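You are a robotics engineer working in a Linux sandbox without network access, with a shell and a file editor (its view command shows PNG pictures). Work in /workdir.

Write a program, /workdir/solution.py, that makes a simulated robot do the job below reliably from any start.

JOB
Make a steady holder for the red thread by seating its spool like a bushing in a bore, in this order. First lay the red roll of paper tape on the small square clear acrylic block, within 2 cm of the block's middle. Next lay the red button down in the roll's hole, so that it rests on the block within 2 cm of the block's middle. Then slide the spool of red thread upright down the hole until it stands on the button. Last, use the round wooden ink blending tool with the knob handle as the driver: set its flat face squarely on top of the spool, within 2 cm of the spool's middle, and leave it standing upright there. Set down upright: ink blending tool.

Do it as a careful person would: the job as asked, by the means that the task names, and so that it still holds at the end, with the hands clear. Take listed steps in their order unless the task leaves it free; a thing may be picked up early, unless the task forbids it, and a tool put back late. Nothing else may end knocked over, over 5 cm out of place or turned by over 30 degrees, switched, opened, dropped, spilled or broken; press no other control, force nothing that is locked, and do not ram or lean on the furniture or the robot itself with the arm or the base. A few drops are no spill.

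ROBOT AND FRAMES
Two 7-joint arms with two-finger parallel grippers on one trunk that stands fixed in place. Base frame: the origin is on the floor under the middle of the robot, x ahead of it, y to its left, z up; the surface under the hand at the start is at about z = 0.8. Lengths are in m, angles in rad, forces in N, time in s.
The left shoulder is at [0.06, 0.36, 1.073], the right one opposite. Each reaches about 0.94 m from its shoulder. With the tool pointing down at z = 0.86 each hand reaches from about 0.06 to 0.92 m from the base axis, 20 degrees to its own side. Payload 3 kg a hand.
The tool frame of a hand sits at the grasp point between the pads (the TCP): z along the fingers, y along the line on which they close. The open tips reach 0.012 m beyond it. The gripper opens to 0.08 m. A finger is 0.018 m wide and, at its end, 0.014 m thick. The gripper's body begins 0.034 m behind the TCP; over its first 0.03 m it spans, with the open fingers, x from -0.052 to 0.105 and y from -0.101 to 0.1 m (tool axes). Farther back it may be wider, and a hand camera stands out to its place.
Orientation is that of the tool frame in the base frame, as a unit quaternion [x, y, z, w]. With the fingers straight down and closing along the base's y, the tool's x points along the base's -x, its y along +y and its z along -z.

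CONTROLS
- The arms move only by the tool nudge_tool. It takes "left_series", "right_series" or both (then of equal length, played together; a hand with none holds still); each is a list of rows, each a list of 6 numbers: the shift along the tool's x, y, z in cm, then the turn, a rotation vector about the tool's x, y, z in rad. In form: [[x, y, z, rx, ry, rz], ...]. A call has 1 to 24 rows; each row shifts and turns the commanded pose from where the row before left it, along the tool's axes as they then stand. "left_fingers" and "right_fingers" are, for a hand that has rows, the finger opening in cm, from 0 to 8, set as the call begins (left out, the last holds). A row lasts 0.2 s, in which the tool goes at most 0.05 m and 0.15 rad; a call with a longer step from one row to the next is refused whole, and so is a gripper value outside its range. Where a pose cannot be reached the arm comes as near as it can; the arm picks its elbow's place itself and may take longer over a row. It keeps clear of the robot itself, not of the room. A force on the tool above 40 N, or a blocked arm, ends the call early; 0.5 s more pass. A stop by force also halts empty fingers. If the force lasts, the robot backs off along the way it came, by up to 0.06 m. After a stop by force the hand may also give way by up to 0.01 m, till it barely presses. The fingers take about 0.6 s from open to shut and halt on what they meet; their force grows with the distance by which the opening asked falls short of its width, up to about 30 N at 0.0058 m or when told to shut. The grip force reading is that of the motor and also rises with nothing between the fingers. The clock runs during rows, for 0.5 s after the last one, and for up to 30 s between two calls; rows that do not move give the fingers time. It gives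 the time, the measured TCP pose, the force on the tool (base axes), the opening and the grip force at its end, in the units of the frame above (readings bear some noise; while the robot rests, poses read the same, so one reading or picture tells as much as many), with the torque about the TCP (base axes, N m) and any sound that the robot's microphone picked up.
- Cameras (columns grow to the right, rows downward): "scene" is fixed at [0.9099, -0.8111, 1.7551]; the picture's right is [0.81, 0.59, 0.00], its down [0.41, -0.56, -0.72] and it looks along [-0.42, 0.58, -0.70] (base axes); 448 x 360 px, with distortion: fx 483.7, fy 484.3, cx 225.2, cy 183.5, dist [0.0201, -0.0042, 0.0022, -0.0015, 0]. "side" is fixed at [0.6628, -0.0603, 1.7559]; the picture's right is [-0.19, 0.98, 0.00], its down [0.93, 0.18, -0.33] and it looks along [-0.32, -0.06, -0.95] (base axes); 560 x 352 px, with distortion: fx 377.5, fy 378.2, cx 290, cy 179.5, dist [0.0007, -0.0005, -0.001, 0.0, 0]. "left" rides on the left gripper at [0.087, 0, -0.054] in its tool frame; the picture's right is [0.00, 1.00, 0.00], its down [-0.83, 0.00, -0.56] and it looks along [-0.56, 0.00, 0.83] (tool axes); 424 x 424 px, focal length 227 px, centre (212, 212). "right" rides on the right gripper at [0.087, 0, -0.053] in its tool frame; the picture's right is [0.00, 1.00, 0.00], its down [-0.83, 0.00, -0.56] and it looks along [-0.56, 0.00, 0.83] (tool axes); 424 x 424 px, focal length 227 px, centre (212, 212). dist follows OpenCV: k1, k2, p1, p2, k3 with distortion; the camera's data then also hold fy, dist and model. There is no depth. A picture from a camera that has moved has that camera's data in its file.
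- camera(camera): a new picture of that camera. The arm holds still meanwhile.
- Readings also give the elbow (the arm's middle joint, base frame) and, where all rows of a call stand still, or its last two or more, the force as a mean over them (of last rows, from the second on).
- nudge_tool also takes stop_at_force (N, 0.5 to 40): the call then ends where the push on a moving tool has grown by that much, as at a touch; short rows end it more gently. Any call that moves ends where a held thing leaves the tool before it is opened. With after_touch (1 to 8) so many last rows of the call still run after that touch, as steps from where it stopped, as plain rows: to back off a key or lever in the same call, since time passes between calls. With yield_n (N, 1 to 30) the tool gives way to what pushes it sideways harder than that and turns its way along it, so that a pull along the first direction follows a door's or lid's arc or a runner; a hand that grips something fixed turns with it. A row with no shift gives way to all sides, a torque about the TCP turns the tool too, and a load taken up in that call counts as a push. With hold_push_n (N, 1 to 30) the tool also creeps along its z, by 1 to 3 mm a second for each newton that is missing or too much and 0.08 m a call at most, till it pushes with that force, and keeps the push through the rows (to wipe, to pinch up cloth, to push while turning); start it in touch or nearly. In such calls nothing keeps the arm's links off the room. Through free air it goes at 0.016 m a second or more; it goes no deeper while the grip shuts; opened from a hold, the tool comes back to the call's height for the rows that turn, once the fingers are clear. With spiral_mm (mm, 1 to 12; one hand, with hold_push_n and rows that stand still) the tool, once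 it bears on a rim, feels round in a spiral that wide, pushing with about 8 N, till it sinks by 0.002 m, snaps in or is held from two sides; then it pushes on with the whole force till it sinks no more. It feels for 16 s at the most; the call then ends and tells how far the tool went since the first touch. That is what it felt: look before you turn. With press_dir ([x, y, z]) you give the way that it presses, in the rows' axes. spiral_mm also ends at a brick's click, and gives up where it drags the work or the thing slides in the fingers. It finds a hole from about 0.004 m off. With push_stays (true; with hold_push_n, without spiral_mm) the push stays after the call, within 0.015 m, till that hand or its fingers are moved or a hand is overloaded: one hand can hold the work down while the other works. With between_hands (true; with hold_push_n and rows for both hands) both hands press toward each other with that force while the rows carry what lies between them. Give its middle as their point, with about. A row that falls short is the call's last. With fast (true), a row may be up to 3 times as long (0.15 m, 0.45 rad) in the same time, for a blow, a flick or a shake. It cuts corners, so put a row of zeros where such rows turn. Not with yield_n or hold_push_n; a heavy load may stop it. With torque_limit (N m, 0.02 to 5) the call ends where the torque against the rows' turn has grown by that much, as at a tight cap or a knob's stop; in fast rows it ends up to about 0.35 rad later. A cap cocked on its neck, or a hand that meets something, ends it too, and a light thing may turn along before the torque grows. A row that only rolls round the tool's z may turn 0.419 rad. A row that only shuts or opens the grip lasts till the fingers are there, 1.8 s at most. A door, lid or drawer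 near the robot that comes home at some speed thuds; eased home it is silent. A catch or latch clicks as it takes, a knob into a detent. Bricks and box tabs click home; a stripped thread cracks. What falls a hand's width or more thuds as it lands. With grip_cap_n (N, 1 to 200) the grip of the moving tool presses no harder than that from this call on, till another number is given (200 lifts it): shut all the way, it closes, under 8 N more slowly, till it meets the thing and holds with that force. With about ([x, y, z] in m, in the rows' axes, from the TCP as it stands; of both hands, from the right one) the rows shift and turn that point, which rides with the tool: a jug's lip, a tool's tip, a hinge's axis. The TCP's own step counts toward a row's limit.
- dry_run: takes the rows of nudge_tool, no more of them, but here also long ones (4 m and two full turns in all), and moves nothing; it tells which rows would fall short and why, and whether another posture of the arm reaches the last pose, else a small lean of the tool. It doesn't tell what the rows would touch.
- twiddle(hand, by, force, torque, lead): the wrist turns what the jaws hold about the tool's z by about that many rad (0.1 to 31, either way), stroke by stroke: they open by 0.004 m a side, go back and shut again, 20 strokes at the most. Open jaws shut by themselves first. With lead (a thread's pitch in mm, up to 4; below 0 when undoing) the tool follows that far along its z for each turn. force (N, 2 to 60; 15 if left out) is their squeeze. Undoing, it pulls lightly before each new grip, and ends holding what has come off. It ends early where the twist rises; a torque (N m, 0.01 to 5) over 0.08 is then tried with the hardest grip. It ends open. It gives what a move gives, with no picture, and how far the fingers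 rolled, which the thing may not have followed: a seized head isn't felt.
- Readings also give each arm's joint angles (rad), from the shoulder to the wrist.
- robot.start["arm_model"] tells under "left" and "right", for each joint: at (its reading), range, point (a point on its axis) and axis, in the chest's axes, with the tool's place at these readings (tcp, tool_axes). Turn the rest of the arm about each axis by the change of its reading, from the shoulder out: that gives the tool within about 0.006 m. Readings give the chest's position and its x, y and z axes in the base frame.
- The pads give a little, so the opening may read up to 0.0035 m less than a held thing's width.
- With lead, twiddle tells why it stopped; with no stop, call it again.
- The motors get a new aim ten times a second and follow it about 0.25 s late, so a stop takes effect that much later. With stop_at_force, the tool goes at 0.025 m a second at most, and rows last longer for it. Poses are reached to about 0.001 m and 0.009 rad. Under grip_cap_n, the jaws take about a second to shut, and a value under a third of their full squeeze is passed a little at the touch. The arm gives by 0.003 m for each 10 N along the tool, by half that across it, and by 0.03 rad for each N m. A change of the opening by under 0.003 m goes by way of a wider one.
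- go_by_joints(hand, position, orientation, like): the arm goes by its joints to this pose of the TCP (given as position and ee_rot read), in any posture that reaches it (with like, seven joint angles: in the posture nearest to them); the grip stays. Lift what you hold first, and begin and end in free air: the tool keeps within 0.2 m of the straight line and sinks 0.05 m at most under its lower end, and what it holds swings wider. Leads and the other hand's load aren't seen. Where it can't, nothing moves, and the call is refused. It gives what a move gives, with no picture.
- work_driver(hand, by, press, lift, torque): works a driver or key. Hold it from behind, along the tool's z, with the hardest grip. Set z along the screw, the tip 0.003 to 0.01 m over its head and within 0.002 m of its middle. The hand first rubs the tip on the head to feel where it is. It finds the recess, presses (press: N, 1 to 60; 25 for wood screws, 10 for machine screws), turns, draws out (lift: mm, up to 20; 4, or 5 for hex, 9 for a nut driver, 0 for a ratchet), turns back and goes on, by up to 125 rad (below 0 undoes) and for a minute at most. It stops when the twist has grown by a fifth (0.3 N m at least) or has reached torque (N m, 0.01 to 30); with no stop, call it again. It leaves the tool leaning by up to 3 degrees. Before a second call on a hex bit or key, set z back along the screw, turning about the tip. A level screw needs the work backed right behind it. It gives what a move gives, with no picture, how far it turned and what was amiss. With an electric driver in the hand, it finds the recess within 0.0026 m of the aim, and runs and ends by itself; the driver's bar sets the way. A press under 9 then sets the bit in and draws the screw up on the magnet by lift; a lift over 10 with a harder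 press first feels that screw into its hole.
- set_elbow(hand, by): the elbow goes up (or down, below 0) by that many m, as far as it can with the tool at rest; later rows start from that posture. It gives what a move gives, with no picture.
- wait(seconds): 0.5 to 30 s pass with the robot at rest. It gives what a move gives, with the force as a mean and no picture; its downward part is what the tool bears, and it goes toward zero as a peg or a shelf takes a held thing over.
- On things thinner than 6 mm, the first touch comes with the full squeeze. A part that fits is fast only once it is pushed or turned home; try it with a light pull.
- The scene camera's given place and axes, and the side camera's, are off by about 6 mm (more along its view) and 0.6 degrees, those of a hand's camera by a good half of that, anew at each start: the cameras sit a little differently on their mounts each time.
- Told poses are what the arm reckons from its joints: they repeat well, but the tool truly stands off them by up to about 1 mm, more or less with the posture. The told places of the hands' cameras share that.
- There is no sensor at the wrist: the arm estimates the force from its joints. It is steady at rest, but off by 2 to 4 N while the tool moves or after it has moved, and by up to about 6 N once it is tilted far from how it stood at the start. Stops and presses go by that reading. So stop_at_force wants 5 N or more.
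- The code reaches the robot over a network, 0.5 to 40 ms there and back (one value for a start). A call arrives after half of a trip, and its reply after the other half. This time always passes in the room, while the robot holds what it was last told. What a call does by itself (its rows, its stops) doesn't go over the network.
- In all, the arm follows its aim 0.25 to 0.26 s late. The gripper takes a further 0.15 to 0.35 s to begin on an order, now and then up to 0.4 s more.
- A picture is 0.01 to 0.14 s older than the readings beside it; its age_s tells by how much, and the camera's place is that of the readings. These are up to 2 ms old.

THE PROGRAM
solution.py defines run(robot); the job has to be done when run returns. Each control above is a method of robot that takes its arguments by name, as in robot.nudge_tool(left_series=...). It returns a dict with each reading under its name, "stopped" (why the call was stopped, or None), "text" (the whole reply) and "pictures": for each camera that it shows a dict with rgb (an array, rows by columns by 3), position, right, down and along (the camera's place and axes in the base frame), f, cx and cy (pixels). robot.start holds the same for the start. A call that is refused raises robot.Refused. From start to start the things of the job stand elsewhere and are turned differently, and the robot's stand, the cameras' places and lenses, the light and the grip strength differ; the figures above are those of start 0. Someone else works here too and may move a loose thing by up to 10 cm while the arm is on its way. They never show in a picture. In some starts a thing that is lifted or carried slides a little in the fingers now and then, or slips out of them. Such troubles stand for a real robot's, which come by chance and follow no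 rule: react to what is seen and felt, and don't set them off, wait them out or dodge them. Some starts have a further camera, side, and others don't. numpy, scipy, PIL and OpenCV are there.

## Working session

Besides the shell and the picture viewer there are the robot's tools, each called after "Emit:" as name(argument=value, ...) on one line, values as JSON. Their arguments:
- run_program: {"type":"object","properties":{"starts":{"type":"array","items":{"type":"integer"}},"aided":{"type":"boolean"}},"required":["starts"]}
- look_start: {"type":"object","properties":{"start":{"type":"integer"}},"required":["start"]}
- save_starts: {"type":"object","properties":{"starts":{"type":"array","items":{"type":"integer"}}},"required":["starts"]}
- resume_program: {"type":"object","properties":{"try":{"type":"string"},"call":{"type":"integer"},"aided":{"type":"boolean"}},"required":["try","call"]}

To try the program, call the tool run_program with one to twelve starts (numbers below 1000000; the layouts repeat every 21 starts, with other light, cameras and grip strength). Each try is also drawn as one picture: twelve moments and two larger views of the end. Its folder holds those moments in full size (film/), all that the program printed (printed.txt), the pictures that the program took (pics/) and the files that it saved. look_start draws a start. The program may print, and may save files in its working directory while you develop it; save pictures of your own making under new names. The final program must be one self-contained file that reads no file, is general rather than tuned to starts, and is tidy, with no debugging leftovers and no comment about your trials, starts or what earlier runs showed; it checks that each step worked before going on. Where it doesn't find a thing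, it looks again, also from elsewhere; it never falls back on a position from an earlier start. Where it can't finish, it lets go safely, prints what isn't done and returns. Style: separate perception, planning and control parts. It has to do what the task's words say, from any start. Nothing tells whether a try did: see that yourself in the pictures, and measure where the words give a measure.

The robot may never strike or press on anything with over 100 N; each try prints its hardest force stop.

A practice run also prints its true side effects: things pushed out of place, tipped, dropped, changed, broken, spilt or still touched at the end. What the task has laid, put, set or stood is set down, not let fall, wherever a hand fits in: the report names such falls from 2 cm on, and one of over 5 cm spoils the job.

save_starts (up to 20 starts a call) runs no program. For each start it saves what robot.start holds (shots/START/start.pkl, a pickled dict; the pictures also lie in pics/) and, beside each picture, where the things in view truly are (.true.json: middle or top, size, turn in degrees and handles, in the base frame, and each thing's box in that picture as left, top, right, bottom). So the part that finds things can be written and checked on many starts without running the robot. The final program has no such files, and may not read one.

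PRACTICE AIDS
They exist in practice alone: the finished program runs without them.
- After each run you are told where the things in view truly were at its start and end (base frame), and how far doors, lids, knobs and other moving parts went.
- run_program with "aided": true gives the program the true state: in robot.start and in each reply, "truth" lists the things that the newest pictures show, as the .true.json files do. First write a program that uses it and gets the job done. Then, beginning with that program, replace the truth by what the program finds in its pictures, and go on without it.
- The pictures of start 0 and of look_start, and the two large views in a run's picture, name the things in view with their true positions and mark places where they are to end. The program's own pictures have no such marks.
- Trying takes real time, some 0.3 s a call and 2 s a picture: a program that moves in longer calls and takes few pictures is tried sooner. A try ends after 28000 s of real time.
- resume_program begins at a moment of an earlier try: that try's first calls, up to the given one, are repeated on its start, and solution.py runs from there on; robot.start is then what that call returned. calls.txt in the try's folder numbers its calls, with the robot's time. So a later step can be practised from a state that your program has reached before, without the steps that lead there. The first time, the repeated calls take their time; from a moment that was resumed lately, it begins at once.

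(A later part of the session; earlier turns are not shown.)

```bash
cd /workdir; cat src/00_head.py; cat src/*job*.py 2>/dev/null | head -700
```

```text
"""Build a thread holder: tape roll on the acrylic block, button in its hole, spool, blending tool.

Parts: the things (known shapes), perception (pictures to places), planning (places to hand poses),
control (hand poses to robot calls) and the job (the steps, their checks and their retries).
Lengths are in m, angles in rad and forces in N, all in the base frame unless said otherwise.
"""
from dataclasses import dataclass, field, replace
from functools import cached_property
from itertools import chain, product

import cv2
import numpy as np
from scipy.optimize import least_squares
from scipy.spatial.transform import Rotation

MM = 0.001
AXES = np.eye(3)
UP = AXES[2]
TABLE_Z = 0.8
WORK_AREA = ((0.15, 1.0), (-0.6, 0.6))  # x and y limits within which things are looked for


class Trouble(Exception):
    """A step cannot be finished."""


class Slipped(Trouble):
    """A load has left the fingers; body is where it would have been had it stayed."""

    def __init__(self, body):
        super().__init__(f"the {body.shape.name} slipped out of the fingers")
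        self.body = body


class Misplaced(Trouble):
    """A thing is not where its step was to leave it."""

    def __init__(self, shape, complaint):
        super().__init__(f"the {shape.name} {complaint}")
        self.shape = shape


# =====================================================================================
# The job
# =====================================================================================

MOST_TROUBLES = 14
MOST_CORRECTIONS = 8
CENTRED = 0.6 * MM  # how far the spool may be off the middle of the hole when it is let go
ON_PLACE = 12 * MM  # how far a thing may be off the middle of what it stands on


@dataclass(frozen=True)
class Step:
    """act brings a thing to its place; check raises Misplaced unless it is there."""
    shape: Shape
    words: str
    act: callable
    check: callable


class Job:
    """The four steps, and what to do when one of them goes wrong."""

    def __init__(self, robot):
        self.bench = Bench(robot)
        self.steps = (Step(ROLL, "lay the tape roll on the block", self.lay_roll, self.check_roll),
                      Step(BUTTON, "lay the red button in the roll's hole", self.lay_button, self.check_button),
                      Step(SPOOL, "slide the spool into the roll's hole", self.seat_spool, self.check_spool),
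                      Step(TOOL, "stand the blending tool on the spool", self.stand_tool, self.check_tool))
        self.acted = 0    # how many steps have been carried out
        self.checked = 0  # how many of them have been seen to hold
        self.spool_gap = None  # between the spool's foot and the button

    # ----- shared by the steps -----

    def placed(self, shape):
        """A thing that an earlier step has placed."""
        if shape not in self.bench.things:
            raise Misplaced(shape, "has gone from its place")
        return self.bench.things[shape]

    def views_of(self, arm, place, point):
        """Views of the point to which a load is to go, taken one by one as they are needed."""
        for pose in aiming_vantages(arm.reach, point, place, arm.load, self.bench.others(arm.load.shape)):
            yield self.bench.look_from(arm, pose)

    def fetch_for(self, shape, support_shape):
        """Bring a thing beside its support and see that again; gives the arm, its pose there and the support."""
        bench = self.bench
        arm, place = bench.fetch(shape, self.placed(support_shape).top)
        known = self.placed(support_shape)
        for view in self.views_of(arm, place, known.top):
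            support = fit(view, known, 10, bench.others(support_shape))
            if support.score >= support_shape.least_score:
                bench.note(support)
                return arm, place, support
        raise Misplaced(support_shape, "is no longer in its place")

    def inspect(self, shape, foot):
        """Measure a thing that should stand on a point; gives it and the views."""
        bench = self.bench
        guess = bench.things.get(shape, Body(shape, foot))
        body, views = bench.measure(bench.arm_to_see(foot, exactly=True), guess)
        if body is None:
            bench.lose(guess, fallen=True)
            raise Misplaced(shape, "does not stand where it was set")
        if gap(body.foot, foot) > ON_PLACE or body.slant > 2 * UPRIGHT:
            raise Misplaced(shape, "is off its place")
        return body, views

    # ----- the steps -----

    def lay_roll(self):
        bench = self.bench
        block = bench.find_block()
        if BUTTON in bench.things and gap(bench.things[BUTTON].foot, block) < BLOCK_SIDE:
            bench.set_aside(BUTTON)
        arm, place = bench.fetch(ROLL, block)
        sightings = (found for view in self.views_of(arm, place, block) for found in search_blocks(view, block, 15 * MM))
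        if not any(found.score > 0.6 for found in sightings):
            raise Trouble("the block is no longer in its place")
        bench.release(arm, bench.set_down(arm, place, block))

    def check_roll(self):
        roll = self.inspect(ROLL, self.bench.block)[0]
        if abs(roll.foot[2] - self.bench.block[2]) > 6 * MM:
            raise Misplaced(ROLL, "does not have the block under it")

    def lay_button(self):
        """The fingers do not fit into the hole, so the button is let go with their tips at its rim."""
        arm, place, roll = self.fetch_for(BUTTON, ROLL)
        self.bench.bring(arm, place, roll.top + UP * (tip_depth(place.lean) + 1.5 * MM + (place.axes @ arm.load.foot)[2]))
        self.bench.let_go(arm, BUTTON)

    def check_button(self):
        bench = self.bench
        roll = self.placed(ROLL)
        arm = bench.arm_to_see(roll.top, exactly=True)
        view = bench.look_from(arm, overhead_vantage(arm.reach, roll.top, arm.aim.heading, bench.safe_height(arm)))
        button = Body(BUTTON, roll.foot, score=1.0)
        if not button_in_hole(view, fit(view, roll, others=[button])):
            bench.lose(button, fallen=True)
            raise Misplaced(BUTTON, "does not lie flat in the roll's hole")
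        bench.note(button)

    def seat_spool(self):
        """Lower the spool as far as it goes without force, and anew while a picture shows it off the middle."""
        bench = self.bench
        arm, place, roll = self.fetch_for(SPOOL, ROLL)
        for attempt in range(MOST_CORRECTIONS):
            bench.set_down(arm, place, roll.top, 4 * MM if attempt else 12 * MM)
            if arm.carried[0].foot[2] < roll.top[2] - 8 * MM:
                break
            roll, spool = fit_landed(arm.look(), roll, bench.others(ROLL))
            bench.note(roll)
            arm.take(spool)
            if spool.slant > 2 * UPRIGHT:
                place = squared(place, arm.load)
            elif gap(spool.foot, roll.top) < CENTRED:
                break
        else:
            raise Trouble("the spool could not be centred on the roll's hole")
        bench.release(arm, arm.carried[0])

    def check_spool(self):
        bench = self.bench
        spool, views = self.inspect(SPOOL, self.placed(ROLL).top)
        roll, spool = fit_stack(views, self.placed(ROLL), spool)
        bench.note(roll)
        bench.note(spool)
        if gap(spool.foot, roll.foot) > 1.2 * MM or spool.slant > UPRIGHT:
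            raise Misplaced(SPOOL, "does not stand upright in the middle of the roll's hole")
        self.spool_gap = spool.foot[2] - roll.foot[2] - BUTTON.height

    def stand_tool(self):
        arm, place, spool = self.fetch_for(TOOL, SPOOL)
        self.bench.release(arm, self.bench.set_down(arm, place, spool.top))

    def check_tool(self):
        top = self.placed(SPOOL).top
        if abs(self.inspect(TOOL, top)[0].foot[2] - top[2]) > 5 * MM:
            raise Misplaced(TOOL, "does not have the spool under it")

    # ----- running them -----

    def go_on(self):
        while self.checked < len(self.steps):
            step = self.steps[self.checked]
            if self.acted == self.checked:
                step.act()
                self.acted += 1
            step.check()
            self.checked += 1

    def take_stock(self, trouble):
        """A step whose check has failed is done again; one that is only in doubt is checked again."""
        if isinstance(trouble, Slipped):
            self.bench.lose(trouble.body, fallen=True)
        if isinstance(trouble, Misplaced):
            index = [step.shape for step in self.steps].index(trouble.shape)
            if index == self.checked:
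                self.acted = index
            self.checked = index

    def work(self):
        for _ in range(MOST_TROUBLES):
            try:
                self.bench.put_back()
                if not self.bench.surveys:
                    self.bench.survey(0, (ROLL, SPOOL, TOOL, BUTTON), block=True)
                return self.go_on()
            except Trouble as trouble:
                print("Trouble:", trouble)
                self.take_stock(trouble)

    def withdraw(self):
        """Set down whatever is still held and take both hands clear."""
        for action in (self.bench.put_back, self.bench.park):
            try:
                action()
            except Trouble as trouble:
                print("Trouble:", trouble)

    def report(self):
        missing = [step.words for step in self.steps[self.checked:]]
        if self.checked > 2 and self.spool_gap > 3 * MM:
            missing.insert(0, f"the spool does not stand on the button: its flange sticks in the roll's hole "
                              f"about {self.spool_gap / MM:.0f} mm above it and was not forced")
        for words in missing:
            print("Not done:", words)
        if not missing:
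            print("The thread holder is built.")


def run(robot):
    job = Job(robot)
    try:
        job.work()
    except Exception as error:  # whatever went wrong, the hands have to let go and clear
        print("Giving up:", repr(error))
    job.withdraw()
    job.report()
```

```bash
cd /workdir; cat src/10_things.py src/40_control.py src/50_bench.py
```

```text
# =====================================================================================
# The things
# =====================================================================================

# Colours as (green / red, blue / red, brightness against the table).
TABLE = (0.87, 0.70, 1.0)
TAPE = (0.41, 0.44, 1.05)
TAPE_SIDE = (0.48, 0.45, 0.62)
CARDBOARD = (0.76, 0.58, 0.8)
HOLLOW = (0.84, 0.68, 0.48)
RED = (0.33, 0.28, 0.8)
WHITE = (0.99, 0.99, 1.3)
WOOD = (0.80, 0.57, 1.0)
FOAM = (0.91, 0.81, 0.6)


@dataclass(frozen=True)
class Shape:
    """A solid of revolution.

    The outline runs from the middle of the foot out, up and in to the middle of the top. Each
    entry is a point (radius, height) in mm and the colour of the band that leads to it.
    """
    name: str
    outline: tuple
    grip_height: float  # of the TCP over the foot
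    grip_width: float   # what the gripper reads when it holds the thing there
    least_score: float  # a match below this is not the thing
    droop: float = None  # of its axis when it lies on its side; None if it does not tip over

    @property
    def tall(self):
        return self.droop is not None

    @property
    def radius(self):
        return MM * max(radius for radius, _, _ in self.outline)

    @property
    def height(self):
        return MM * max(height for _, height, _ in self.outline)


ROLL = Shape("tape roll", (
    (0, 0, None), (13.4, 0, HOLLOW), (15.5, 0, CARDBOARD), (20.8, 0, TAPE), (20.8, 15, TAPE_SIDE),
    (15.5, 15, TAPE), (13.4, 15, CARDBOARD), (0, 15, HOLLOW)),
    grip_height=18 * MM, grip_width=40 * MM, least_score=0.72)
BUTTON = Shape("red button", (
    (0, 0, None), (10.2, 0, RED), (10.2, 3, RED), (0, 3, RED)),
    grip_height=13.8 * MM, grip_width=20.5 * MM, least_score=0.72)
SPOOL = Shape("thread spool", (
    (0, 0, None), (2.7, 0, HOLLOW), (13.8, 0, WHITE), (13.8, 4.3, WHITE), (12, 6.7, WHITE), (12, 35.9, RED),
    (13.8, 38.3, WHITE), (13.8, 42.6, WHITE), (2.7, 42.6, WHITE), (0, 42.6, HOLLOW)),
    grip_height=41 * MM, grip_width=27 * MM, least_score=0.72, droop=0.0)
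TOOL = Shape("blending tool", (
    (0, 0, None), (15.8, 0, FOAM), (15.8, 9.4, FOAM), (15.5, 13.5, WOOD), (6, 16.5, WOOD), (5.2, 27, WOOD),
    (7.6, 39.5, WOOD), (10.3, 50.5, WOOD), (8.5, 61.5, WOOD), (3, 65, WOOD), (0, 65, WOOD)),
    grip_height=54 * MM, grip_width=19 * MM, least_score=0.6, droop=0.15)

MOUTH_DEPTH = 0.6 * MM  # how far a centred spool sinks before its flange meets the hole's wall
BLOCK_SIDE = 48 * MM
BLOCK_HEIGHT = 10 * MM
CIRCLE = np.array([(np.cos(angle), np.sin(angle)) for angle in np.radians(np.arange(0, 360, 9))])


@dataclass(frozen=True)
class Body:
    """A shape somewhere: the middle of its foot and the way from there to its top."""
    shape: Shape
    foot: np.ndarray
    axis: np.ndarray = field(default_factory=UP.copy)
    score: float = 0.0  # how well it matched the picture in which it was found

    def point(self, height):
        return self.foot + height * self.axis

    def ring(self, radius, height):
        """Points on a circle round the axis."""
        return self.point(height) + radius * CIRCLE @ self.across

    @property
    def across(self):
        """Two unit vectors square to the axis."""
        return np.linalg.svd(self.axis[None])[2][1:]

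    @property
    def middle(self):
        return self.point(self.shape.height / 2)

    @property
    def top(self):
        return self.point(self.shape.height)

    @property
    def tilt(self):
        """The rotation vector that takes the vertical to its axis."""
        sideways = np.cross(UP, self.axis)
        size = np.linalg.norm(sideways)
        return sideways * np.arctan2(size, self.axis[2]) / max(size, 1e-9)

    @property
    def slant(self):
        return float(np.linalg.norm(self.tilt))

    @property
    def lying(self):
        return self.slant > 0.8

    @property
    def ground(self):
        """The height of its lowest point."""
        spread = np.hypot(*self.axis[:2])
        return min(self.point(MM * height)[2] - MM * radius * spread for radius, height, _ in self.shape.outline)

    def moved(self, shift):
        return replace(self, foot=self.foot + shift)

    def turned(self, turn):
        """Turned round its middle by a rotation vector."""
        axis = Rotation.from_rotvec(turn).apply(self.axis)
        return replace(self, foot=self.middle - axis * self.shape.height / 2, axis=axis)


def resting(shape, lying):
    """The ways in which a shape may rest on the table, with its middle over the origin."""
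    if not lying:
        return [Body(shape, TABLE_Z * UP)]
    if not shape.tall:
        return []
    body = Body(shape, np.zeros(3), np.array([np.cos(shape.droop), 0.0, -np.sin(shape.droop)]))
    body = body.moved(at_height(-body.middle, TABLE_Z - body.ground))
    return [body.turned(angle * UP) for angle in np.radians(np.arange(0, 360 if shape.droop else 180, 30))]


def gap(a, b):
    """Level distance between two points."""
    return float(np.hypot(a[0] - b[0], a[1] - b[1]))


def level(angle):
    """The level unit vector of a compass angle."""
    return np.array([np.cos(angle), np.sin(angle), 0.0])


def at_height(point, z):
    return np.array([point[0], point[1], z])


# =====================================================================================
# Control
# =====================================================================================

FAST_STEP = 45 * MM   # per row of 0.2 s
CARRY_STEP = 16 * MM
TOUCH_FORCE = 6.0
WIDE_OPEN = 80 * MM
MOST_ROWS = 24
DWELL_ROWS = 3     # for the arm to come to rest
SETTLE_GAIN = 0.7  # each stop scatters a little, so an error is not taken out in full


def row(start, end):
    """The step from one pose to the next as the robot takes it: in the tool's axes, in cm and rad."""
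    turn = Rotation.from_matrix(start.axes.T @ end.axes).as_rotvec()
    return [*map(float, 100 * (end.position - start.position) @ start.axes), *map(float, turn)]


class Arm:
    """One arm with its gripper and camera. It keeps track of the pose that it was last told."""

    def __init__(self, robot, side):
        self.robot, self.side = robot, side
        self.readings = start = robot.start
        model = start["arm_model"][side]
        shoulder = np.array(start["chest position"]) + np.array(model["point"][1]) @ np.array(start["chest axes"])
        self.reach = Reach(shoulder, float(np.sign(np.dot(model["axis"][6], model["tool_axes"][2]))))
        self.aim = Pose(self.tcp, 0.0)
        self.adopt_pose()
        self.camera = Camera(start["pictures"][side], self.tcp, self.axes)
        self.load = None  # the held body, in the tool frame

    @property
    def tcp(self):
        return np.array(self.readings[self.side + "_position"])

    @property
    def axes(self):
        return Rotation.from_quat(self.readings[self.side + "_ee_rot"]).as_matrix()

    @property
    def opening(self):
        return self.readings[self.side + "_width"]

    @property
    def carried(self):
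        """The held body in the base frame, as a list of one or none."""
        if self.load is None:
            return []
        return [replace(self.load, foot=self.tcp + self.axes @ self.load.foot, axis=self.axes @ self.load.axis)]

    def take(self, body):
        self.load = replace(body, foot=(body.foot - self.tcp) @ self.axes, axis=body.axis @ self.axes)

    def adopt_pose(self):
        """Take the measured pose as the aim, as the robot does when it is stopped."""
        self.aim = replace(self.aim, position=self.tcp).facing(self.axes)

    def play(self, poses, opening=None, **options):
        """Go through the poses, one a row; gives the reason if the robot stopped early."""
        for first in range(0, len(poses), MOST_ROWS):
            part = poses[first:first + MOST_ROWS]
            orders = {self.side + "_series": [row(*pair) for pair in zip([self.aim, *part], part)]}
            if opening is not None:
                orders[self.side + "_fingers"] = float(np.clip(100 * opening, 0, 8))
            try:
                self.readings = self.robot.nudge_tool(**orders, **options)
            except self.robot.Refused as refusal:
                raise Trouble(f"the robot refused a move ({refusal})") from refusal
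            self.aim = part[-1]
            if self.readings["stopped"]:
                self.adopt_pose()
                return self.readings["stopped"]
        return None

    def move(self, *waypoints, opening=None):
        """Go through poses in free air."""
        goal = waypoints[-1]
        for _ in range(3):
            step = FAST_STEP if self.load is None else CARRY_STEP
            poses = [pose for start, end in zip([self.aim, *waypoints], waypoints) for pose in self.reach.path(start, end, step)]
            stopped = self.play(poses + [goal] * DWELL_ROWS, opening)
            turn = Rotation.from_matrix(goal.axes.T @ self.axes).magnitude()
            if not stopped and np.linalg.norm(self.tcp - goal.position) < 4 * MM and turn < 0.025:
                return self.check_load()
            self.adopt_pose()
            self.check_load()
            if stopped:
                raise Trouble(f"the {self.side} arm was stopped ({stopped})")
            waypoints = [goal]
        raise Trouble(f"the {self.side} arm cannot reach {goal.position.round(3)}")

    def travel(self, goal, height, opening=None):
        """Go to a pose by way of a safe height of the TCP."""
        if self.aim.position[2] < height - 2 * MM:
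            self.move(self.aim.at_least(height))
        self.move(goal.at_least(height), opening=opening)
        if goal.position[2] < height:
            self.move(goal)

    def settle(self, position, local=np.zeros(3), within=0.4 * MM):
        """Take out the last level error of a point that is fixed in the tool frame."""
        for _ in range(4):
            error = at_height(position - self.tcp - self.axes @ local, 0.0)
            if np.linalg.norm(error) < within:
                break
            self.play([self.aim.moved(SETTLE_GAIN * error)] * (1 + DWELL_ROWS))

    def lower(self, depth, step):
        """Go straight down by depth at most; True if the hand was stopped by a touch."""
        start = self.aim
        stopped = self.play(self.reach.path(start, start.moved(-depth * UP), step), stop_at_force=TOUCH_FORCE)
        if stopped and "on the row's line" in stopped:
            self.aim = replace(start, position=at_height(start.position, self.tcp[2]))
        self.check_load()
        return bool(stopped)

    def set_opening(self, opening):
        """Move the fingers; False if a force on the hand stopped them."""
        return not self.play([self.aim], opening)

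    def check_load(self):
        if self.load is not None and self.opening < self.load.shape.grip_width - 12 * MM:
            body, self.load = self.carried[0], None
            raise Slipped(body)

    def look(self):
        picture = self.robot.camera(camera=self.side)["pictures"][self.side]
        return View(np.asarray(picture["rgb"]), self.camera, self.tcp, self.axes, self.opening, self.carried)


# =====================================================================================
# Looking and handling
# =====================================================================================

SHAPES = (ROLL, BUTTON, SPOOL, TOOL)
SURVEY_ROUNDS = 3   # different ways of looking over the table
MOST_SURVEYS = 10
MOST_PICKS = 12
HEADROOM = 10 * MM  # between the empty hand and the tallest thing


class Bench:
    """The two arms and what is known of the things on the table."""

    def __init__(self, robot):
        self.arms = {side: Arm(robot, side) for side in ("left", "right")}
        self.reaches = {side: arm.reach for side, arm in self.arms.items()}
        self.busy = None    # the side of the arm that is over the table while the other is parked
        self.things = {}    # shape: body, as last seen
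        self.traces = {}    # shape: the point near which a thing went missing
        self.homes = {}     # shape: where a thing last stood on the table
        self.leads = {shape: [] for shape in SHAPES}  # further places where a thing may be
        self.fallen = set()  # shapes that may no longer stand as they did
        self.block = None   # the middle of the block's top face
        self.block_leads = []
        self.surveys = 0

    def others(self, shape):
        return [body for body in self.things.values() if body.shape is not shape]

    def spots_for(self, shape):
        taken = [body.middle for body in self.others(shape)] + ([] if self.block is None else [self.block])
        return free_spots(self.homes.get(shape), taken)

    # ----- moving -----

    def safe_height(self, arm):
        """The height of the TCP at which the empty hand passes over everything."""
        tallest = max([TABLE_Z + TOOL.height] + [body.top[2] for body in self.things.values()])
        hang = max(tip_depth(0.6), arm.aim.position[2] - hand_points(arm.aim, 0.0)[:, 2].min())
        return tallest + hang + HEADROOM

    def go(self, arm, pose, opening=None):
        if arm.load is None:
            arm.travel(pose, self.safe_height(arm), opening)
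        else:
            arm.move(*carry_route(arm.reach, arm.aim, pose, arm.load, self.others(arm.load.shape)))

    def use(self, side):
        """An arm, with the other one out of its way."""
        if self.busy != side:
            for other in self.arms.values():
                if other.side != side:
                    self.go(other, parking_pose(other.side))
            self.busy = side
        return self.arms[side]

    def park(self):
        for arm in self.arms.values():
            self.go(arm, parking_pose(arm.side))

    def look_from(self, arm, pose):
        self.go(arm, pose, WIDE_OPEN)
        return arm.look()

    def arm_to_see(self, point, exactly=False):
        """The arm that best shows a point from several sides."""
        def merit(side):
            reach = self.reaches[side]
            count = len(survey_vantages(reach, point, reach.bearing(point), 0.0))
            return count > 1 and (self.arms[side].camera.calibrated or not exactly), side == self.busy, count
        return self.use(max(self.arms, key=merit))

    def views_round(self, point):
        """Views of the table round a point, from different sides."""
        arm = self.arm_to_see(point)
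        poses = survey_vantages(arm.reach, point, arm.reach.bearing(point), self.safe_height(arm), 0.14)
        return [self.look_from(arm, pose) for pose in poses]

    # ----- finding -----

    def survey(self, round_, shapes, block=False):
        """Look over the whole table with both hands and note where the things seem to be."""
        self.surveys += 1
        if self.surveys > MOST_SURVEYS:
            return
        views = []
        arms = sorted(self.arms.values(), key=lambda arm: arm.side != self.busy)
        self.busy = None
        for stations in zip(*(survey_stations(arm.side, round_) for arm in arms)):
            for arm, station in zip(arms, stations):
                self.go(arm, station, 0.0)
            views += [arm.look() for arm in arms]
        for shape in shapes:
            self.leads[shape] = self.leads_in(views, shape)[:3]
            self.follow_lead(shape)
        if block:
            self.block_leads = rank_blocks(views)[:4]

    def leads_in(self, views, shape):
        """Likely places of a thing, except where another thing was seen more surely."""
        return [lead for lead in rank(views, shape, shape in self.fallen)
                if not any(gap(lead.middle, other.middle) < 15 * MM and other.score > lead.score for other in self.others(shape))]

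    def follow_lead(self, shape):
        if self.leads[shape]:
            self.things[shape] = self.leads[shape].pop(0)

    def lose(self, body, fallen=False):
        """Note that a thing is not where it was thought to be."""
        self.things.pop(body.shape, None)
        self.traces[body.shape] = at_height(body.middle, TABLE_Z)
        if fallen:
            self.fallen.add(body.shape)

    def whereabouts(self, shape):
        """The likeliest place of a thing. One that is missing is sought near by, then everywhere."""
        if shape not in self.things and shape in self.traces:
            leads = self.leads_in(self.views_round(self.traces.pop(shape)), shape)
            self.leads[shape][:0] = [lead for lead in leads[:2] if lead.score > shape.least_score - 0.05]
        if shape not in self.things:
            self.follow_lead(shape)
        for round_ in range(SURVEY_ROUNDS):
            if shape not in self.things:
                self.survey(round_, [shape])
        if shape not in self.things:
            raise Trouble(f"the {shape.name} is nowhere to be seen")
        return self.things[shape]

    def find_block(self):
        """Find the block and confirm it from close by."""
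        if self.block is not None:
            self.block_leads.insert(0, Block(self.block, 1.0))
        for round_ in range(SURVEY_ROUNDS):
            if not self.block_leads:
                self.survey(round_, [], block=True)
            while self.block_leads:
                lead = self.block_leads.pop(0).middle
                sightings = [block for view in self.views_round(lead) for block in search_blocks(view, lead, 0.12)[:1]]
                best = max(sightings, key=lambda block: block.score, default=None)
                agreeing = [block.middle for block in sightings if gap(block.middle, best.middle) < 15 * MM]
                if len(agreeing) > 1 and best.score > 0.75:
                    self.block = np.mean(agreeing, axis=0) + UP * (BLOCK_HEIGHT / 2 + 2 * MM)
                    return self.block
        raise Trouble("the small acrylic block is nowhere to be seen")

    def calibrate(self, arm):
        """Find how an arm's camera sits on its mount by viewing one thing from all round."""
        tours = [(body, calibration_tour(arm.reach, body, self.safe_height(arm)))
                 for body in self.things.values() if body.shape is not TOOL and not body.lying]
        body, tour = max(tours, key=lambda option: len(option[1]) - (option[0].shape is BUTTON), default=(None, []))
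        if len(tour) < 4:
            raise Trouble(f"the {arm.side} camera has nothing to be calibrated on")
        views, others = [], self.others(body.shape)
        for pose in tour:
            views.append(self.look_from(arm, pose))
            seen = recognise(views[-1], body, others)
            if seen is None:
                return self.lose(body)
            if gap(seen.foot, body.foot) > 20 * MM:
                return self.note(seen)
        arm.camera.calibrated = all(arm.camera.calibrate([(view, fit(view, body, 14, others)) for view in views])
                                    for _ in range(2))
        if not arm.camera.calibrated:
            self.note(seen)

    def note(self, body):
        self.things[body.shape] = body

    def measure(self, arm, guess, heading=None):
        """A thing's exact place from two sides, and the views; None if it is not near the guess."""
        others = self.others(guess.shape)
        heading = arm.aim.heading if heading is None else heading
        summit = at_height(guess.middle, max(guess.top[2], guess.middle[2]))
        views = []
        for pose in survey_vantages(arm.reach, summit, heading, self.safe_height(arm)):
            views.append(self.look_from(arm, pose))
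            for earlier in views[:-1]:
                body = triangulate([earlier, views[-1]], guess, others)
                if body is not None:
                    self.note(body)
                    return body, [earlier, views[-1]]
        return None, views

    # ----- handling -----

    def plan(self, body, foot, sides, clutter=None):
        """The next transfer by one of the arms on a thing's way to a place, and the body as it is then taken.

        A lying thing is stood up first; one that no single arm can bring there goes by way of a free spot.
        """
        reaches = {side: self.reaches[side] for side in sides}
        others, spots = self.others(body.shape), self.spots_for(body.shape)
        if body.lying:
            return plan_righting(reaches, body, spots, others)
        goals = chain([foot], relay_spots(self.reaches, body.shape, foot, spots, others))
        plans = (plan_transfer(reaches, body, goal, others, self.busy, clutter) for goal in goals)
        return next(filter(None, plans), None), body

    def fetch(self, shape, foot):
        """Pick a thing up to bring its foot to a place; gives the arm and the pose for that place."""
        refuted = []
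        for _ in range(MOST_PICKS):
            guess = self.whereabouts(shape)
            plan = self.plan(guess, foot, self.arms)[0]
            if plan is None:
                self.things.pop(shape)
                continue
            arm = self.use(plan.side)
            if not arm.camera.calibrated:
                self.calibrate(arm)
                continue
            body, views = self.measure(arm, guess, plan.pick.heading)
            if body is None:
                self.lose(guess)
                if any(gap(guess.middle, point) < 20 * MM for point in refuted):
                    self.traces.pop(shape)
                refuted.append(guess.middle)
                continue
            if body.ground < TABLE_Z + 1.5 * MM:
                body = body.moved(UP * (TABLE_Z - body.ground))
            if not body.lying and body.ground < TABLE_Z + 6 * MM:
                self.homes[shape] = body.foot
            plan, body = self.plan(body, foot, [arm.side], clutter_round(views[0], body))
            if plan is not None and self.grasp(arm, body, plan.pick):
                if plan.foot is foot:
                    return arm, plan.place
                self.release(arm, self.set_down(arm, plan.place, plan.foot))
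        raise Trouble(f"the {shape.name} could not be picked up")

    def grasp(self, arm, body, pose):
        """Close the fingers round a measured thing; False if that fails."""
        shape = body.shape
        summit = body.ground + (2 * shape.radius if body.lying else shape.height)
        self.go(arm, pose.at_least(summit + tip_depth(pose.lean) + 10 * MM), shape.grip_width + FINGER_ROOM)
        arm.settle(pose.position, within=0.6 * MM)
        still = fit(arm.look(), body, 4, self.others(shape))
        if gap(still.foot, body.foot) > 3 * MM or still.score < 0.6 * shape.least_score:
            return False
        if self.reach_down(arm, pose, shape is BUTTON) and arm.set_opening(0.0) and abs(arm.opening - shape.grip_width) < 3 * MM:
            closing = arm.axes[:, 1]
            arm.take(body.moved(closing * ((arm.tcp - body.point(shape.grip_height)) @ closing)))
            self.things.pop(shape)
            return True
        self.let_go(arm, shape)
        return False

    def reach_down(self, arm, pose, to_ground):
        """Bring the open fingers down to a grip pose; False if they land on something before.

        For a flat thing the fingertips feel for the ground and then just clear it.
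        """
        height = pose.position[2]
        if not arm.lower(arm.tcp[2] - height - 4 * MM, step=4 * MM):
            arm.settle(pose.position, within=0.6 * MM)
            if arm.lower(arm.tcp[2] - height + (7 * MM if to_ground else 0.0), step=1 * MM) and to_ground:
                arm.play([arm.aim.moved(0.6 * MM * UP)] * (1 + DWELL_ROWS))
        return -3.5 * MM < arm.tcp[2] - height < 2 * MM

    def let_go(self, arm, shape):
        """Open the fingers and draw the hand straight up."""
        arm.load = None
        arm.set_opening(shape.grip_width + FINGER_ROOM)
        arm.move(arm.aim.at_least(self.safe_height(arm)))

    def bring(self, arm, place, foot):
        """Move the load's foot exactly to a point, with the hand turned as in place."""
        self.go(arm, replace(place, position=foot - place.axes @ arm.load.foot))
        arm.settle(foot, arm.load.foot)

    def set_down(self, arm, place, foot, start=12 * MM):
        """Lower the load over a point, from start above it, till it touches; gives it as it then stands."""
        self.bring(arm, place, foot + start * UP)
        if not arm.lower(start + 20 * MM, step=1.2 * MM):
            raise Trouble(f"nothing was under the {arm.load.shape.name}")
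        return Body(arm.load.shape, at_height(arm.carried[0].foot, foot[2]), score=1.0)

    def release(self, arm, body):
        self.note(body)
        self.let_go(arm, body.shape)

    def set_aside(self, shape):
        spot = self.spots_for(shape)[0]
        arm, place = self.fetch(shape, spot)
        self.release(arm, self.set_down(arm, place, spot))

    def put_back(self):
        """Set whatever is held down on a free spot."""
        for arm in self.arms.values():
            for body in arm.carried:
                arm.adopt_pose()
                for spot in self.spots_for(body.shape):
                    place = best_grip(arm.reach, Body(body.shape, spot), arm.aim.lean, self.others(body.shape),
                                      near=arm.aim.heading)[1]
                    if place is not None:
                        self.release(arm, self.set_down(arm, place, spot))
                        break
```

```bash
cd /workdir; cat src/20_perception.py
```

```text
# =====================================================================================
# Perception
# =====================================================================================

BRIGHTNESS_WEIGHT = 0.1  # shadows change the brightness, so it counts for less than the hue
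MISFIT_WEIGHTS = np.array([1.0, 1.0, 2.0])
OVERSAMPLING = 4
SEARCH_TILE = 32         # px
UPRIGHT = 0.045          # the slant up to which a thing counts as upright
SQUARE_5 = np.ones((5, 5), np.uint8)
PERCHES = (0.0, 7 * MM, 14 * MM, 29 * MM)  # heights over the table at which a fallen thing is tried


class Camera:
    """A hand camera and its mount, which is refined from sightings of things at rest."""

    MOUNT_DOUBT = np.array([4 * MM] * 3 + [0.007] * 3)
    SIGHTING_DOUBT = 0.25  # px

    def __init__(self, picture, tcp, tool_axes):
        axes = np.column_stack([picture[key] for key in ("right", "down", "along")])
        self.told_place = tool_axes.T @ (np.asarray(picture["position"]) - tcp)
        self.told_axes = Rotation.from_matrix(tool_axes.T @ axes).as_matrix()
        self.focal = picture["f"]
        self.centre = np.array([picture["cx"], picture["cy"]]) - 0.5
        self.error = np.zeros(6)  # shift and turn of the mount in the tool frame
        self.calibrated = False

    def frame(self, tcp, tool_axes):
        turn = Rotation.from_rotvec(self.error[3:]).as_matrix()
        return tcp + tool_axes @ (self.told_place + self.error[:3]), tool_axes @ turn @ self.told_axes

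    def calibrate(self, sightings):
        """Fit the mount to (view, body) sightings of one thing; False if they do not agree."""
        marks = [(view, view.project(body.top)) for view, body in sightings]
        top = np.mean([body.top for _, body in sightings], axis=0)
        before = self.error

        def misses(unknowns):
            self.error = unknowns[:6] * self.MOUNT_DOUBT
            point = top + MM * np.append(unknowns[6:], 0)
            off = [(view.project(point) - pixel) / self.SIGHTING_DOUBT for view, pixel in marks]
            return np.concatenate(off + [unknowns[:6]])

        fit = least_squares(misses, np.zeros(8))
        agree = np.abs(misses(fit.x)).max() < 4
        if not agree:
            self.error = before
        return agree


@dataclass
class View:
    """A picture of a hand camera, with the hand's pose, opening and load when it was taken."""
    rgb: np.ndarray
    camera: Camera
    tcp: np.ndarray
    tool_axes: np.ndarray
    opening: float
    carried: list

    @property
    def eye(self):
        return self.camera.frame(self.tcp, self.tool_axes)[0]

    def project(self, points):
        eye, axes = self.camera.frame(self.tcp, self.tool_axes)
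        local = (points - eye) @ axes
        return self.camera.focal * local[..., :2] / np.maximum(local[..., 2:], 10 * MM) + self.camera.centre

    def cast(self, pixel, z):
        """The point at height z that a pixel shows, or None if its ray does not go down to z."""
        eye, axes = self.camera.frame(self.tcp, self.tool_axes)
        ray = axes @ np.append((pixel - self.camera.centre) / self.camera.focal, 1.0)
        return eye + ray * (z - eye[2]) / ray[2] if ray[2] < -0.2 else None

    def shows(self, point):
        column, row = np.round(self.project(point)).astype(int)
        rows, columns = self.free.shape
        return 0 <= row < rows and 0 <= column < columns and bool(self.free[row, column])

    @cached_property
    def free(self):
        """1 where the hand is not in the way."""
        mask = np.ones(self.rgb.shape[:2], np.uint8)
        pad = (2 if self.camera.calibrated else 6) * MM
        inner = self.opening / 2
        parts = [[(x, y, -34 * MM + pad) for x in (-0.1, 32 * MM) for y in (-0.1, 0.1)]]
        for side in (-1, 1):
            corners = [(inner - pad, 13 * MM + pad), (inner + 14 * MM + pad, 13 * MM + pad),
                       (inner - pad, -34 * MM), (inner + 30 * MM + pad, -34 * MM)]
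            parts.append([(x, side * y, z) for x in (-10 * MM - pad, 10 * MM + pad) for y, z in corners])
        for part in parts:
            pixels = self.project(self.tcp + np.array(part) @ self.tool_axes.T)
            cv2.fillConvexPoly(mask, cv2.convexHull(np.round(pixels).astype(np.int32)), 0)
        return mask

    @cached_property
    def colours(self):
        """Per pixel green / red, blue / red and weighted log brightness, balanced on the table."""
        red, green, blue = cv2.split(cv2.GaussianBlur(self.rgb.astype(np.float32), (0, 0), 0.6) + 4)
        hue = np.dstack([green / red, blue / red]).clip(0, 1.3)
        wooden = (hue[..., 0] > 0.68) & (hue[..., 1] < np.minimum(0.85, hue[..., 0] - 0.07)) & (self.free > 0)
        if wooden.mean() > 0.1:
            hue *= np.array(TABLE[:2]) / np.median(hue[wooden], axis=0)
        return np.dstack([hue, BRIGHTNESS_WEIGHT * np.log(red / np.median(red))]).astype(np.float32)

    def from_above(self, layer, points):
        """A picture layer looked up at a grid of points; beyond the picture it is zero."""
        pixels = self.project(points).astype(np.float32)
        return cv2.remap(layer, pixels[..., 0], pixels[..., 1], cv2.INTER_LINEAR)


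def level_grid(centre, half_side, step, turn=0.0):
    """Points of a level square round centre; rows advance along the compass angle turn."""
    offsets = step * np.arange(-round(half_side / step), round(half_side / step) + 1)
    return centre + offsets[:, None, None] * level(turn) + offsets[None, :, None] * level(turn + np.pi / 2)


def colour_code(colour):
    return np.array([colour[0], colour[1], BRIGHTNESS_WEIGHT * np.log(colour[2])], np.float32)


def visible_bands(view, body):
    """A body's bands as (pixel points, colour), in the order in which they cover each other."""
    ring = body.ring(1.0, 0.0) - body.foot
    outline = body.shape.outline
    rings = view.project(np.array([body.point(MM * h) + MM * r * ring for r, h, _ in outline]))
    eye_height = (view.eye - body.foot) @ body.axis / MM
    bands = []
    for index, ((r0, h0, _), (r1, h1, colour)) in enumerate(zip(outline, outline[1:])):
        if h0 != h1 or (r0 > r1) == (eye_height > h0):
            bands.append((abs((h0 + h1) / 2 - eye_height), max(r0, r1), index, colour))
    return [(rings[index:index + 2].reshape(-1, 2), colour) for _, _, index, colour in sorted(bands, reverse=True)]


def paint(bands, corner, size):
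    """For each colour, the share of each pixel that it covers in a window of the picture."""
    palette = sorted({colour for _, colour in bands})
    canvas = np.zeros((size[1] * OVERSAMPLING, size[0] * OVERSAMPLING), np.uint8)
    for points, colour in bands:
        fine = np.round(((points - corner + 0.5) * OVERSAMPLING - 0.5) * 16).astype(np.int32)
        cv2.fillConvexPoly(canvas, cv2.convexHull(fine), palette.index(colour) + 1, shift=4)
    shares = [cv2.resize((canvas == index + 1).astype(np.float32), tuple(size), interpolation=cv2.INTER_AREA)
              for index in range(len(palette))]
    return palette, np.dstack(shares)


def window(layer, corner, size):
    """A part of a picture layer; beyond the picture it is zero."""
    shift = np.array([[1, 0, -corner[0]], [0, 1, -corner[1]]], np.float32)
    return cv2.warpAffine(layer, shift, tuple(size), flags=cv2.INTER_NEAREST)


class Template:
    """How a stack of bodies, the lowest first, and a narrow border round it should look in a view.

    Pixels that the hand or other bodies take up are left out.
    """

    def __init__(self, view, stack, others=()):
        self.view = view
        points = np.vstack([points for body in stack for points, _ in visible_bands(view, body)])
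        points = points.clip(-100, np.array(view.free.shape[::-1]) + 100)
        border = int(np.clip(5 * MM * view.camera.focal / np.linalg.norm(stack[-1].middle - view.eye), 4, 7))
        self.corner = np.floor(points.min(axis=0)).astype(int) - border
        self.size = np.ceil(points.max(axis=0)).astype(int) + border + 1 - self.corner
        palette, shares = self.draw(stack)
        self.colours = np.array([colour_code(colour) for colour in palette + [TABLE]])
        self.cover = shares.sum(axis=2)
        self.mask = cv2.distanceTransform((self.cover < 0.5).astype(np.uint8), cv2.DIST_L2, 3) <= border
        self.seen = self.mask & (window(view.free, self.corner, self.size) > 0)
        solid = shares[..., [colour != HOLLOW for colour in palette]].sum(axis=2)
        for other in [*others, *view.carried]:
            if all(other.shape is not body.shape for body in stack):
                taken = cv2.dilate(paint(visible_bands(view, other), self.corner, self.size)[1].sum(axis=2), SQUARE_5) > 0.1
                if other.middle[2] < stack[0].middle[2]:
                    taken &= cv2.erode(solid, SQUARE_5) < 0.9
                self.seen &= ~taken

    def draw(self, stack):
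        palette, shares = paint([band for body in stack for band in visible_bands(self.view, body)], self.corner, self.size)
        self.shares = cv2.GaussianBlur(np.dstack([shares, 1 - shares.sum(axis=2)]), (0, 0), 1.0)
        return palette, shares

    def samples(self):
        return self.shares[self.seen], window(self.view.colours, self.corner, self.size)[self.seen]

    def adopt_colours(self):
        """Take each part's colour from the picture, so that only the outline is compared."""
        shares, found = self.samples()
        pull = 3 * np.eye(len(self.colours))
        self.colours = np.linalg.solve(shares.T @ shares + pull, shares.T @ found + pull @ self.colours)

    def misfit(self, stack):
        """What is left of the picture when the best colouring of a slightly moved stack is taken from it."""
        self.draw(stack)
        shares, found = self.samples()
        colours = np.linalg.solve(shares.T @ shares + 0.1 * np.eye(shares.shape[1]), shares.T @ found)
        return ((shares @ colours - found) * MISFIT_WEIGHTS).ravel()

    def best_shift(self, reach, mask):
        """The shift in px, up to reach, at which the template is most like the picture, and that likeness."""
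        scene = window(self.view.colours, self.corner - reach, self.size + 2 * reach)
        scene[window(self.view.free, self.corner - reach, self.size + 2 * reach) == 0] = self.colours[-1]
        likeness = cv2.matchTemplate(scene, (self.shares @ self.colours).astype(np.float32),
                                     cv2.TM_CCOEFF_NORMED, mask=mask.astype(np.uint8))
        likeness = np.nan_to_num(likeness, posinf=0, neginf=0)
        row, column = np.unravel_index(likeness.argmax(), likeness.shape)
        shift = np.array([column, row], float) - reach
        if 0 < min(row, column) and max(row, column) < 2 * reach:
            for axis, (before, peak, after) in enumerate((likeness[row, column - 1:column + 2],
                                                          likeness[row - 1:row + 2, column])):
                shift[axis] += 0.5 * (after - before) / max(2 * peak - before - after, 1e-6)
        return shift, likeness[row, column]

    def score(self):
        """Likeness of the picture to the thing's own colours, marked down if it is too faint."""
        shares, found = self.samples()
        around = shares[:, -1] > 0.9
        if around.sum() < 10 or self.cover[self.seen].sum() < 0.4 * self.cover.sum():
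            return 0.0
        expected = shares @ np.vstack([self.colours[:-1], np.median(found[around], axis=0)])
        expected, found = expected - expected.mean(axis=0), found - found.mean(axis=0)
        shared = np.sum(expected * found)
        strength = shared / np.sum(expected ** 2)
        return float(shared / np.sqrt(np.sum(expected ** 2) * np.sum(found ** 2) + 1e-9) * np.clip(strength / 0.45, 0, 1))


def shifted(view, body, shift):
    """The body slid at its height so that its picture moves by shift px."""
    middle = view.cast(view.project(body.middle) + shift, body.middle[2])
    return body if middle is None else body.moved(middle - body.middle)


def fit(view, guess, reach=8, others=()):
    """The guess slid at its height to where it fits the view best, with its score."""
    body = guess
    for round_ in range(4):
        template = Template(view, [body], others)
        if template.seen.sum() < 30:
            return replace(body, score=0.0)
        if round_:
            template.adopt_colours()
        body = shifted(view, body, template.best_shift(2 if round_ else reach, template.seen)[0])
    return replace(body, score=Template(view, [body], others).score())


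def align(view, body, others=()):
    """A lying body turned and slid to where it fits the view best."""
    for step in (0.2, 0.1, 0.05) if body.lying else ():
        body = max((fit(view, body.turned(angle * UP), 3, others) for angle in (-step, 0, step)), key=lambda body: body.score)
    return body


def in_work_area(point):
    return all(low < value < high for value, (low, high) in zip(point, WORK_AREA))


def search(view, shape, lying=False):
    """Wherever in a view the shape seems to stand or lie on the table, the best match first."""
    rows, columns = view.free.shape
    warmest = min(colour[1] for _, _, colour in shape.outline[1:])
    warm = (view.colours[..., 1] < 0.3 * warmest + 0.7 * TABLE[1]) & (view.free > 0)
    promising = cv2.dilate(warm.astype(np.uint8), np.ones((2 * SEARCH_TILE,) * 2))
    hits = []
    for row, column, stance in product(range(SEARCH_TILE // 2, rows, SEARCH_TILE),
                                       range(SEARCH_TILE // 2, columns, SEARCH_TILE), resting(shape, lying)):
        if not promising[row, column]:
            continue
        middle = view.cast(np.array([column, row]), stance.middle[2])
        if middle is None or not in_work_area(middle) or np.linalg.norm(middle - view.eye) > 0.65:
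            continue
        guess = stance.moved(middle - stance.middle)
        template = Template(view, [guess])
        shift, likeness = template.best_shift(SEARCH_TILE // 2 + 1, template.mask)
        if likeness > 0.45:
            hits.append(replace(shifted(view, guess, shift), score=likeness))
    hits.sort(key=lambda hit: -hit.score)
    return [align(view, body) for body in distinct(fit(view, hit, reach=3) for hit in hits[:40])[:6]]


def distinct(bodies):
    """The bodies by falling score, without repeats of one place."""
    kept = []
    for body in sorted(bodies, key=lambda body: -body.score):
        if all(gap(body.middle, other.middle) > 15 * MM for other in kept):
            kept.append(body)
    return kept


@dataclass(frozen=True)
class Block:
    """The clear block: the middle of its top face and how well it matched."""
    middle: np.ndarray
    score: float


def block_scores(view, points, step):
    """For each point of a level grid, how clearly a square of the block's size dims the ground there."""
    light = np.log(view.from_above(view.rgb.astype(np.float32).mean(axis=2), points) + 4)
    light = cv2.morphologyEx(light, cv2.MORPH_CLOSE, np.ones((round(7 * MM / step),) * 2))
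    layers = np.dstack([light, view.from_above(view.colours, points)[..., :2],
                        view.from_above(view.free.astype(np.float32), points)])
    inner, outer, third = (round(length / step) for length in
                           (BLOCK_SIDE / 2 - 3 * MM, BLOCK_SIDE / 2 + 6 * MM, BLOCK_SIDE / 3))
    sides = []
    for axis in (0, 1):
        strips = cv2.blur(layers, (third | 1, 3) if axis == 0 else (3, third | 1))
        for side in (-1, 1):
            inside, outside = (np.roll(strips, side * distance, axis) for distance in (inner, outer))
            dimming = outside[..., 0] - inside[..., 0]
            tint = np.abs(outside[..., 1:3] - inside[..., 1:3]).max(axis=2)
            clear = np.minimum((0.9 - dimming) / 0.3, (0.2 - tint) / 0.08)
            edge = np.minimum(np.tanh(dimming / 0.13), clear).clip(-0.5, 1)
            edge *= np.minimum(inside[..., 3], outside[..., 3]) > 0.99
            sides.append(sum(np.roll(edge, along, 1 - axis) for along in (-third, 0, third)) / 3)
    total = 0.7 * np.mean(sides, axis=0) + 0.3 * np.min(sides, axis=0)
    total[:outer], total[-outer:], total[:, :outer], total[:, -outer:] = 0, 0, 0, 0
    return cv2.GaussianBlur(total, (0, 0), 1.0)


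def search_blocks(view, centre, half_side, step=1.5 * MM):
    """Wherever round centre the clear block seems to lie, the best match first."""
    found = []
    for turn in np.radians(np.arange(0, 90, 7.5)):
        points = level_grid(at_height(centre, TABLE_Z + BLOCK_HEIGHT / 2), half_side + BLOCK_SIDE, step, turn)
        scores = block_scores(view, points, step)
        peaks = (scores >= cv2.dilate(scores, np.ones((15, 15)))) & (scores > 0.3)
        found += [Block(point, float(score)) for point, score in zip(points[peaks], scores[peaks])
                  if in_work_area(point) and gap(point, centre) <= half_side]
    return distinct(found)


def rank(views, shape, fallen=False):
    """Likely places of a thing, the best first, judged by all the views that show them.

    A thing that has fallen may also lie on its side, or on top of something else.
    """
    def judged(lead):
        scores = [fit(view, lead, reach=5).score for view in views
                  if view.shows(lead.middle) and np.linalg.norm(lead.middle - view.eye) < 0.55]
        scores = [score for score in scores if score > 0]
        return replace(lead, score=(sum(scores) + 0.5) / (len(scores) + 1))

    leads = []
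    for view, lying in product(views, (False, True) if fallen else (False,)):
        for body in search(view, shape, lying):
            ray = view.eye - body.middle
            leads += [judged(body.moved(ray * rise / ray[2])) for rise in (PERCHES if fallen else (0.0,))
                      if body.score > 0.5]
    return [lead for lead in distinct(leads) if lead.score > 0.5]


def rank_blocks(views):
    """Likely places of the clear block, the best first, judged by the best two views of each."""
    found = [search_blocks(view, view.cast(view.camera.centre, TABLE_Z), 0.35, 2 * MM) for view in views]
    leads = []
    for lead in distinct(sum(found, [])):
        scores = sorted(max([block.score for block in blocks if gap(block.middle, lead.middle) < 20 * MM], default=0.3)
                        for blocks in found)
        leads.append(replace(lead, score=float(np.mean(scores[-2:]))))
    return [lead for lead in distinct(leads) if lead.score > 0.45]


def triangulate(views, guess, others=()):
    """The body placed in all three directions from views of different sides; None if they disagree."""
    body = align(views[0], fit(views[0], guess, 14, others), others) if guess.lying else guess
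    for first in (True, False):
        fits = [fit(view, body, 14 if first else 4, others) for view in views]
        rays = [found.middle - view.eye for view, found in zip(views, fits)]
        sideways = [AXES - np.outer(ray, ray) / (ray @ ray) for ray in rays]
        middle = np.linalg.solve(sum(sideways), sum(flat @ view.eye for flat, view in zip(sideways, views)))
        score = float(np.mean([found.score for found in fits]))
        if np.linalg.norm(middle - body.middle) > 40 * MM or score < 0.3:
            return None
        body = replace(body.moved(middle - body.middle), score=score)
        if first and body.shape.tall:
            body = polish(views, [body], slides(0, AXES) + tilts(0, body.across), others)[0]
            body = body.turned(-body.tilt) if body.slant < UPRIGHT else body
    miss = max(np.linalg.norm(flat @ (middle - view.eye)) for flat, view in zip(sideways, views))
    at_rest = not 0.6 < body.slant < 1.2
    return body if at_rest and miss < 1.5 * MM and body.score >= body.shape.least_score else None


def polish(views, stack, freedoms, others=()):
    """A stack of bodies moved by least squares to where its drawing matches the views best.

    Each freedom names a body by its index, and a shift and a turn of one small step.
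    """
    def nudged(amounts):
        bodies = list(stack)
        for amount, (index, shift, turn) in zip(amounts, freedoms):
            bodies[index] = bodies[index].moved(amount * shift).turned(amount * turn)
        return bodies

    def misfit(amounts):
        return np.concatenate([template.misfit(nudged(amounts)) for template in templates])

    amounts = np.zeros(len(freedoms))
    for _ in range(12):
        templates = [Template(view, nudged(amounts), others) for view in views]
        slopes = np.column_stack([misfit(amounts + step) - misfit(amounts - step) for step in np.eye(len(amounts))]) / 2
        left = misfit(amounts)
        weights = (1 + (left / 0.1) ** 2) ** -0.5
        change = np.linalg.lstsq(slopes * weights[:, None], -left * weights, rcond=None)[0].clip(-5, 5)
        amounts += 1.4 * change
        if np.abs(change).max() < 0.1:
            break
    return nudged(amounts)


def slides(index, directions):
    return [(index, 0.3 * MM * direction, np.zeros(3)) for direction in directions]


def tilts(index, axes):
    return [(index, np.zeros(3), 0.015 * axis) for axis in axes]


def swings(index, body):
    """Tilts of a held body round the place at which it is gripped."""
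    lever = body.middle - body.point(body.shape.grip_height)
    return [(index, np.cross(turn, lever), turn) for _, _, turn in tilts(index, body.across)]


def clutter_round(view, body):
    """Points near a thing where something other than the bare table shows."""
    points = level_grid(at_height(body.middle, body.ground + 3 * MM), 70 * MM, 2 * MM)
    own = paint(visible_bands(view, body), np.zeros(2), view.free.shape[::-1])[1].sum(axis=2)
    seen = view.from_above(view.free * (cv2.dilate(own, np.ones((7, 7))) == 0), points) > 0
    hue = view.from_above(view.colours, points)[..., :2]
    return points[seen & (np.abs(hue - TABLE[:2]).max(axis=2) > 0.17)]


def recognise(view, guess, others):
    """The thing at the guessed place or, if it has been moved, near it; None if it does not show."""
    body = fit(view, guess, 14, others)
    if body.score >= guess.shape.least_score:
        return body
    leads = [fit(view, lead, 3, others) for lead in search(view, guess.shape) if gap(lead.foot, guess.foot) < 0.16]
    return next((lead for lead in distinct(leads) if lead.score >= guess.shape.least_score), None)


def fit_landed(view, roll, others):
    """The roll and the held spool that has touched down in its mouth, as one view shows them together.

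    The touch tells how far the spool has slid down in the fingers, the picture how it has swung.
    """
    spool = view.carried[0]
    spool = spool.moved(UP * (roll.point(ROLL.height - MOUTH_DEPTH) - spool.foot))
    return polish([view], [roll, spool], slides(0, AXES[:2]) + swings(1, spool), others)


def fit_stack(views, support, body):
    """The exact place of a support, and the exact place and tilt of what stands on it."""
    return polish(views, [support, body], slides(0, AXES[:2]) + slides(1, AXES) + tilts(1, body.across))


def button_in_hole(view, roll):
    """Whether a view from straight above shows the button lying flat in the roll's hole."""
    points = level_grid(roll.point(BUTTON.height), 14 * MM, 0.5 * MM)
    offsets = points - roll.point(BUTTON.height)
    red = (view.from_above(view.colours, points)[..., 0] < 0.66) & (np.linalg.norm(offsets, axis=2) < 13 * MM)
    share = red.sum() * (0.5 * MM) ** 2 / (np.pi * BUTTON.radius ** 2)
    return share > 0.7 and np.linalg.norm(offsets[red].mean(axis=0)) < 4 * MM
```

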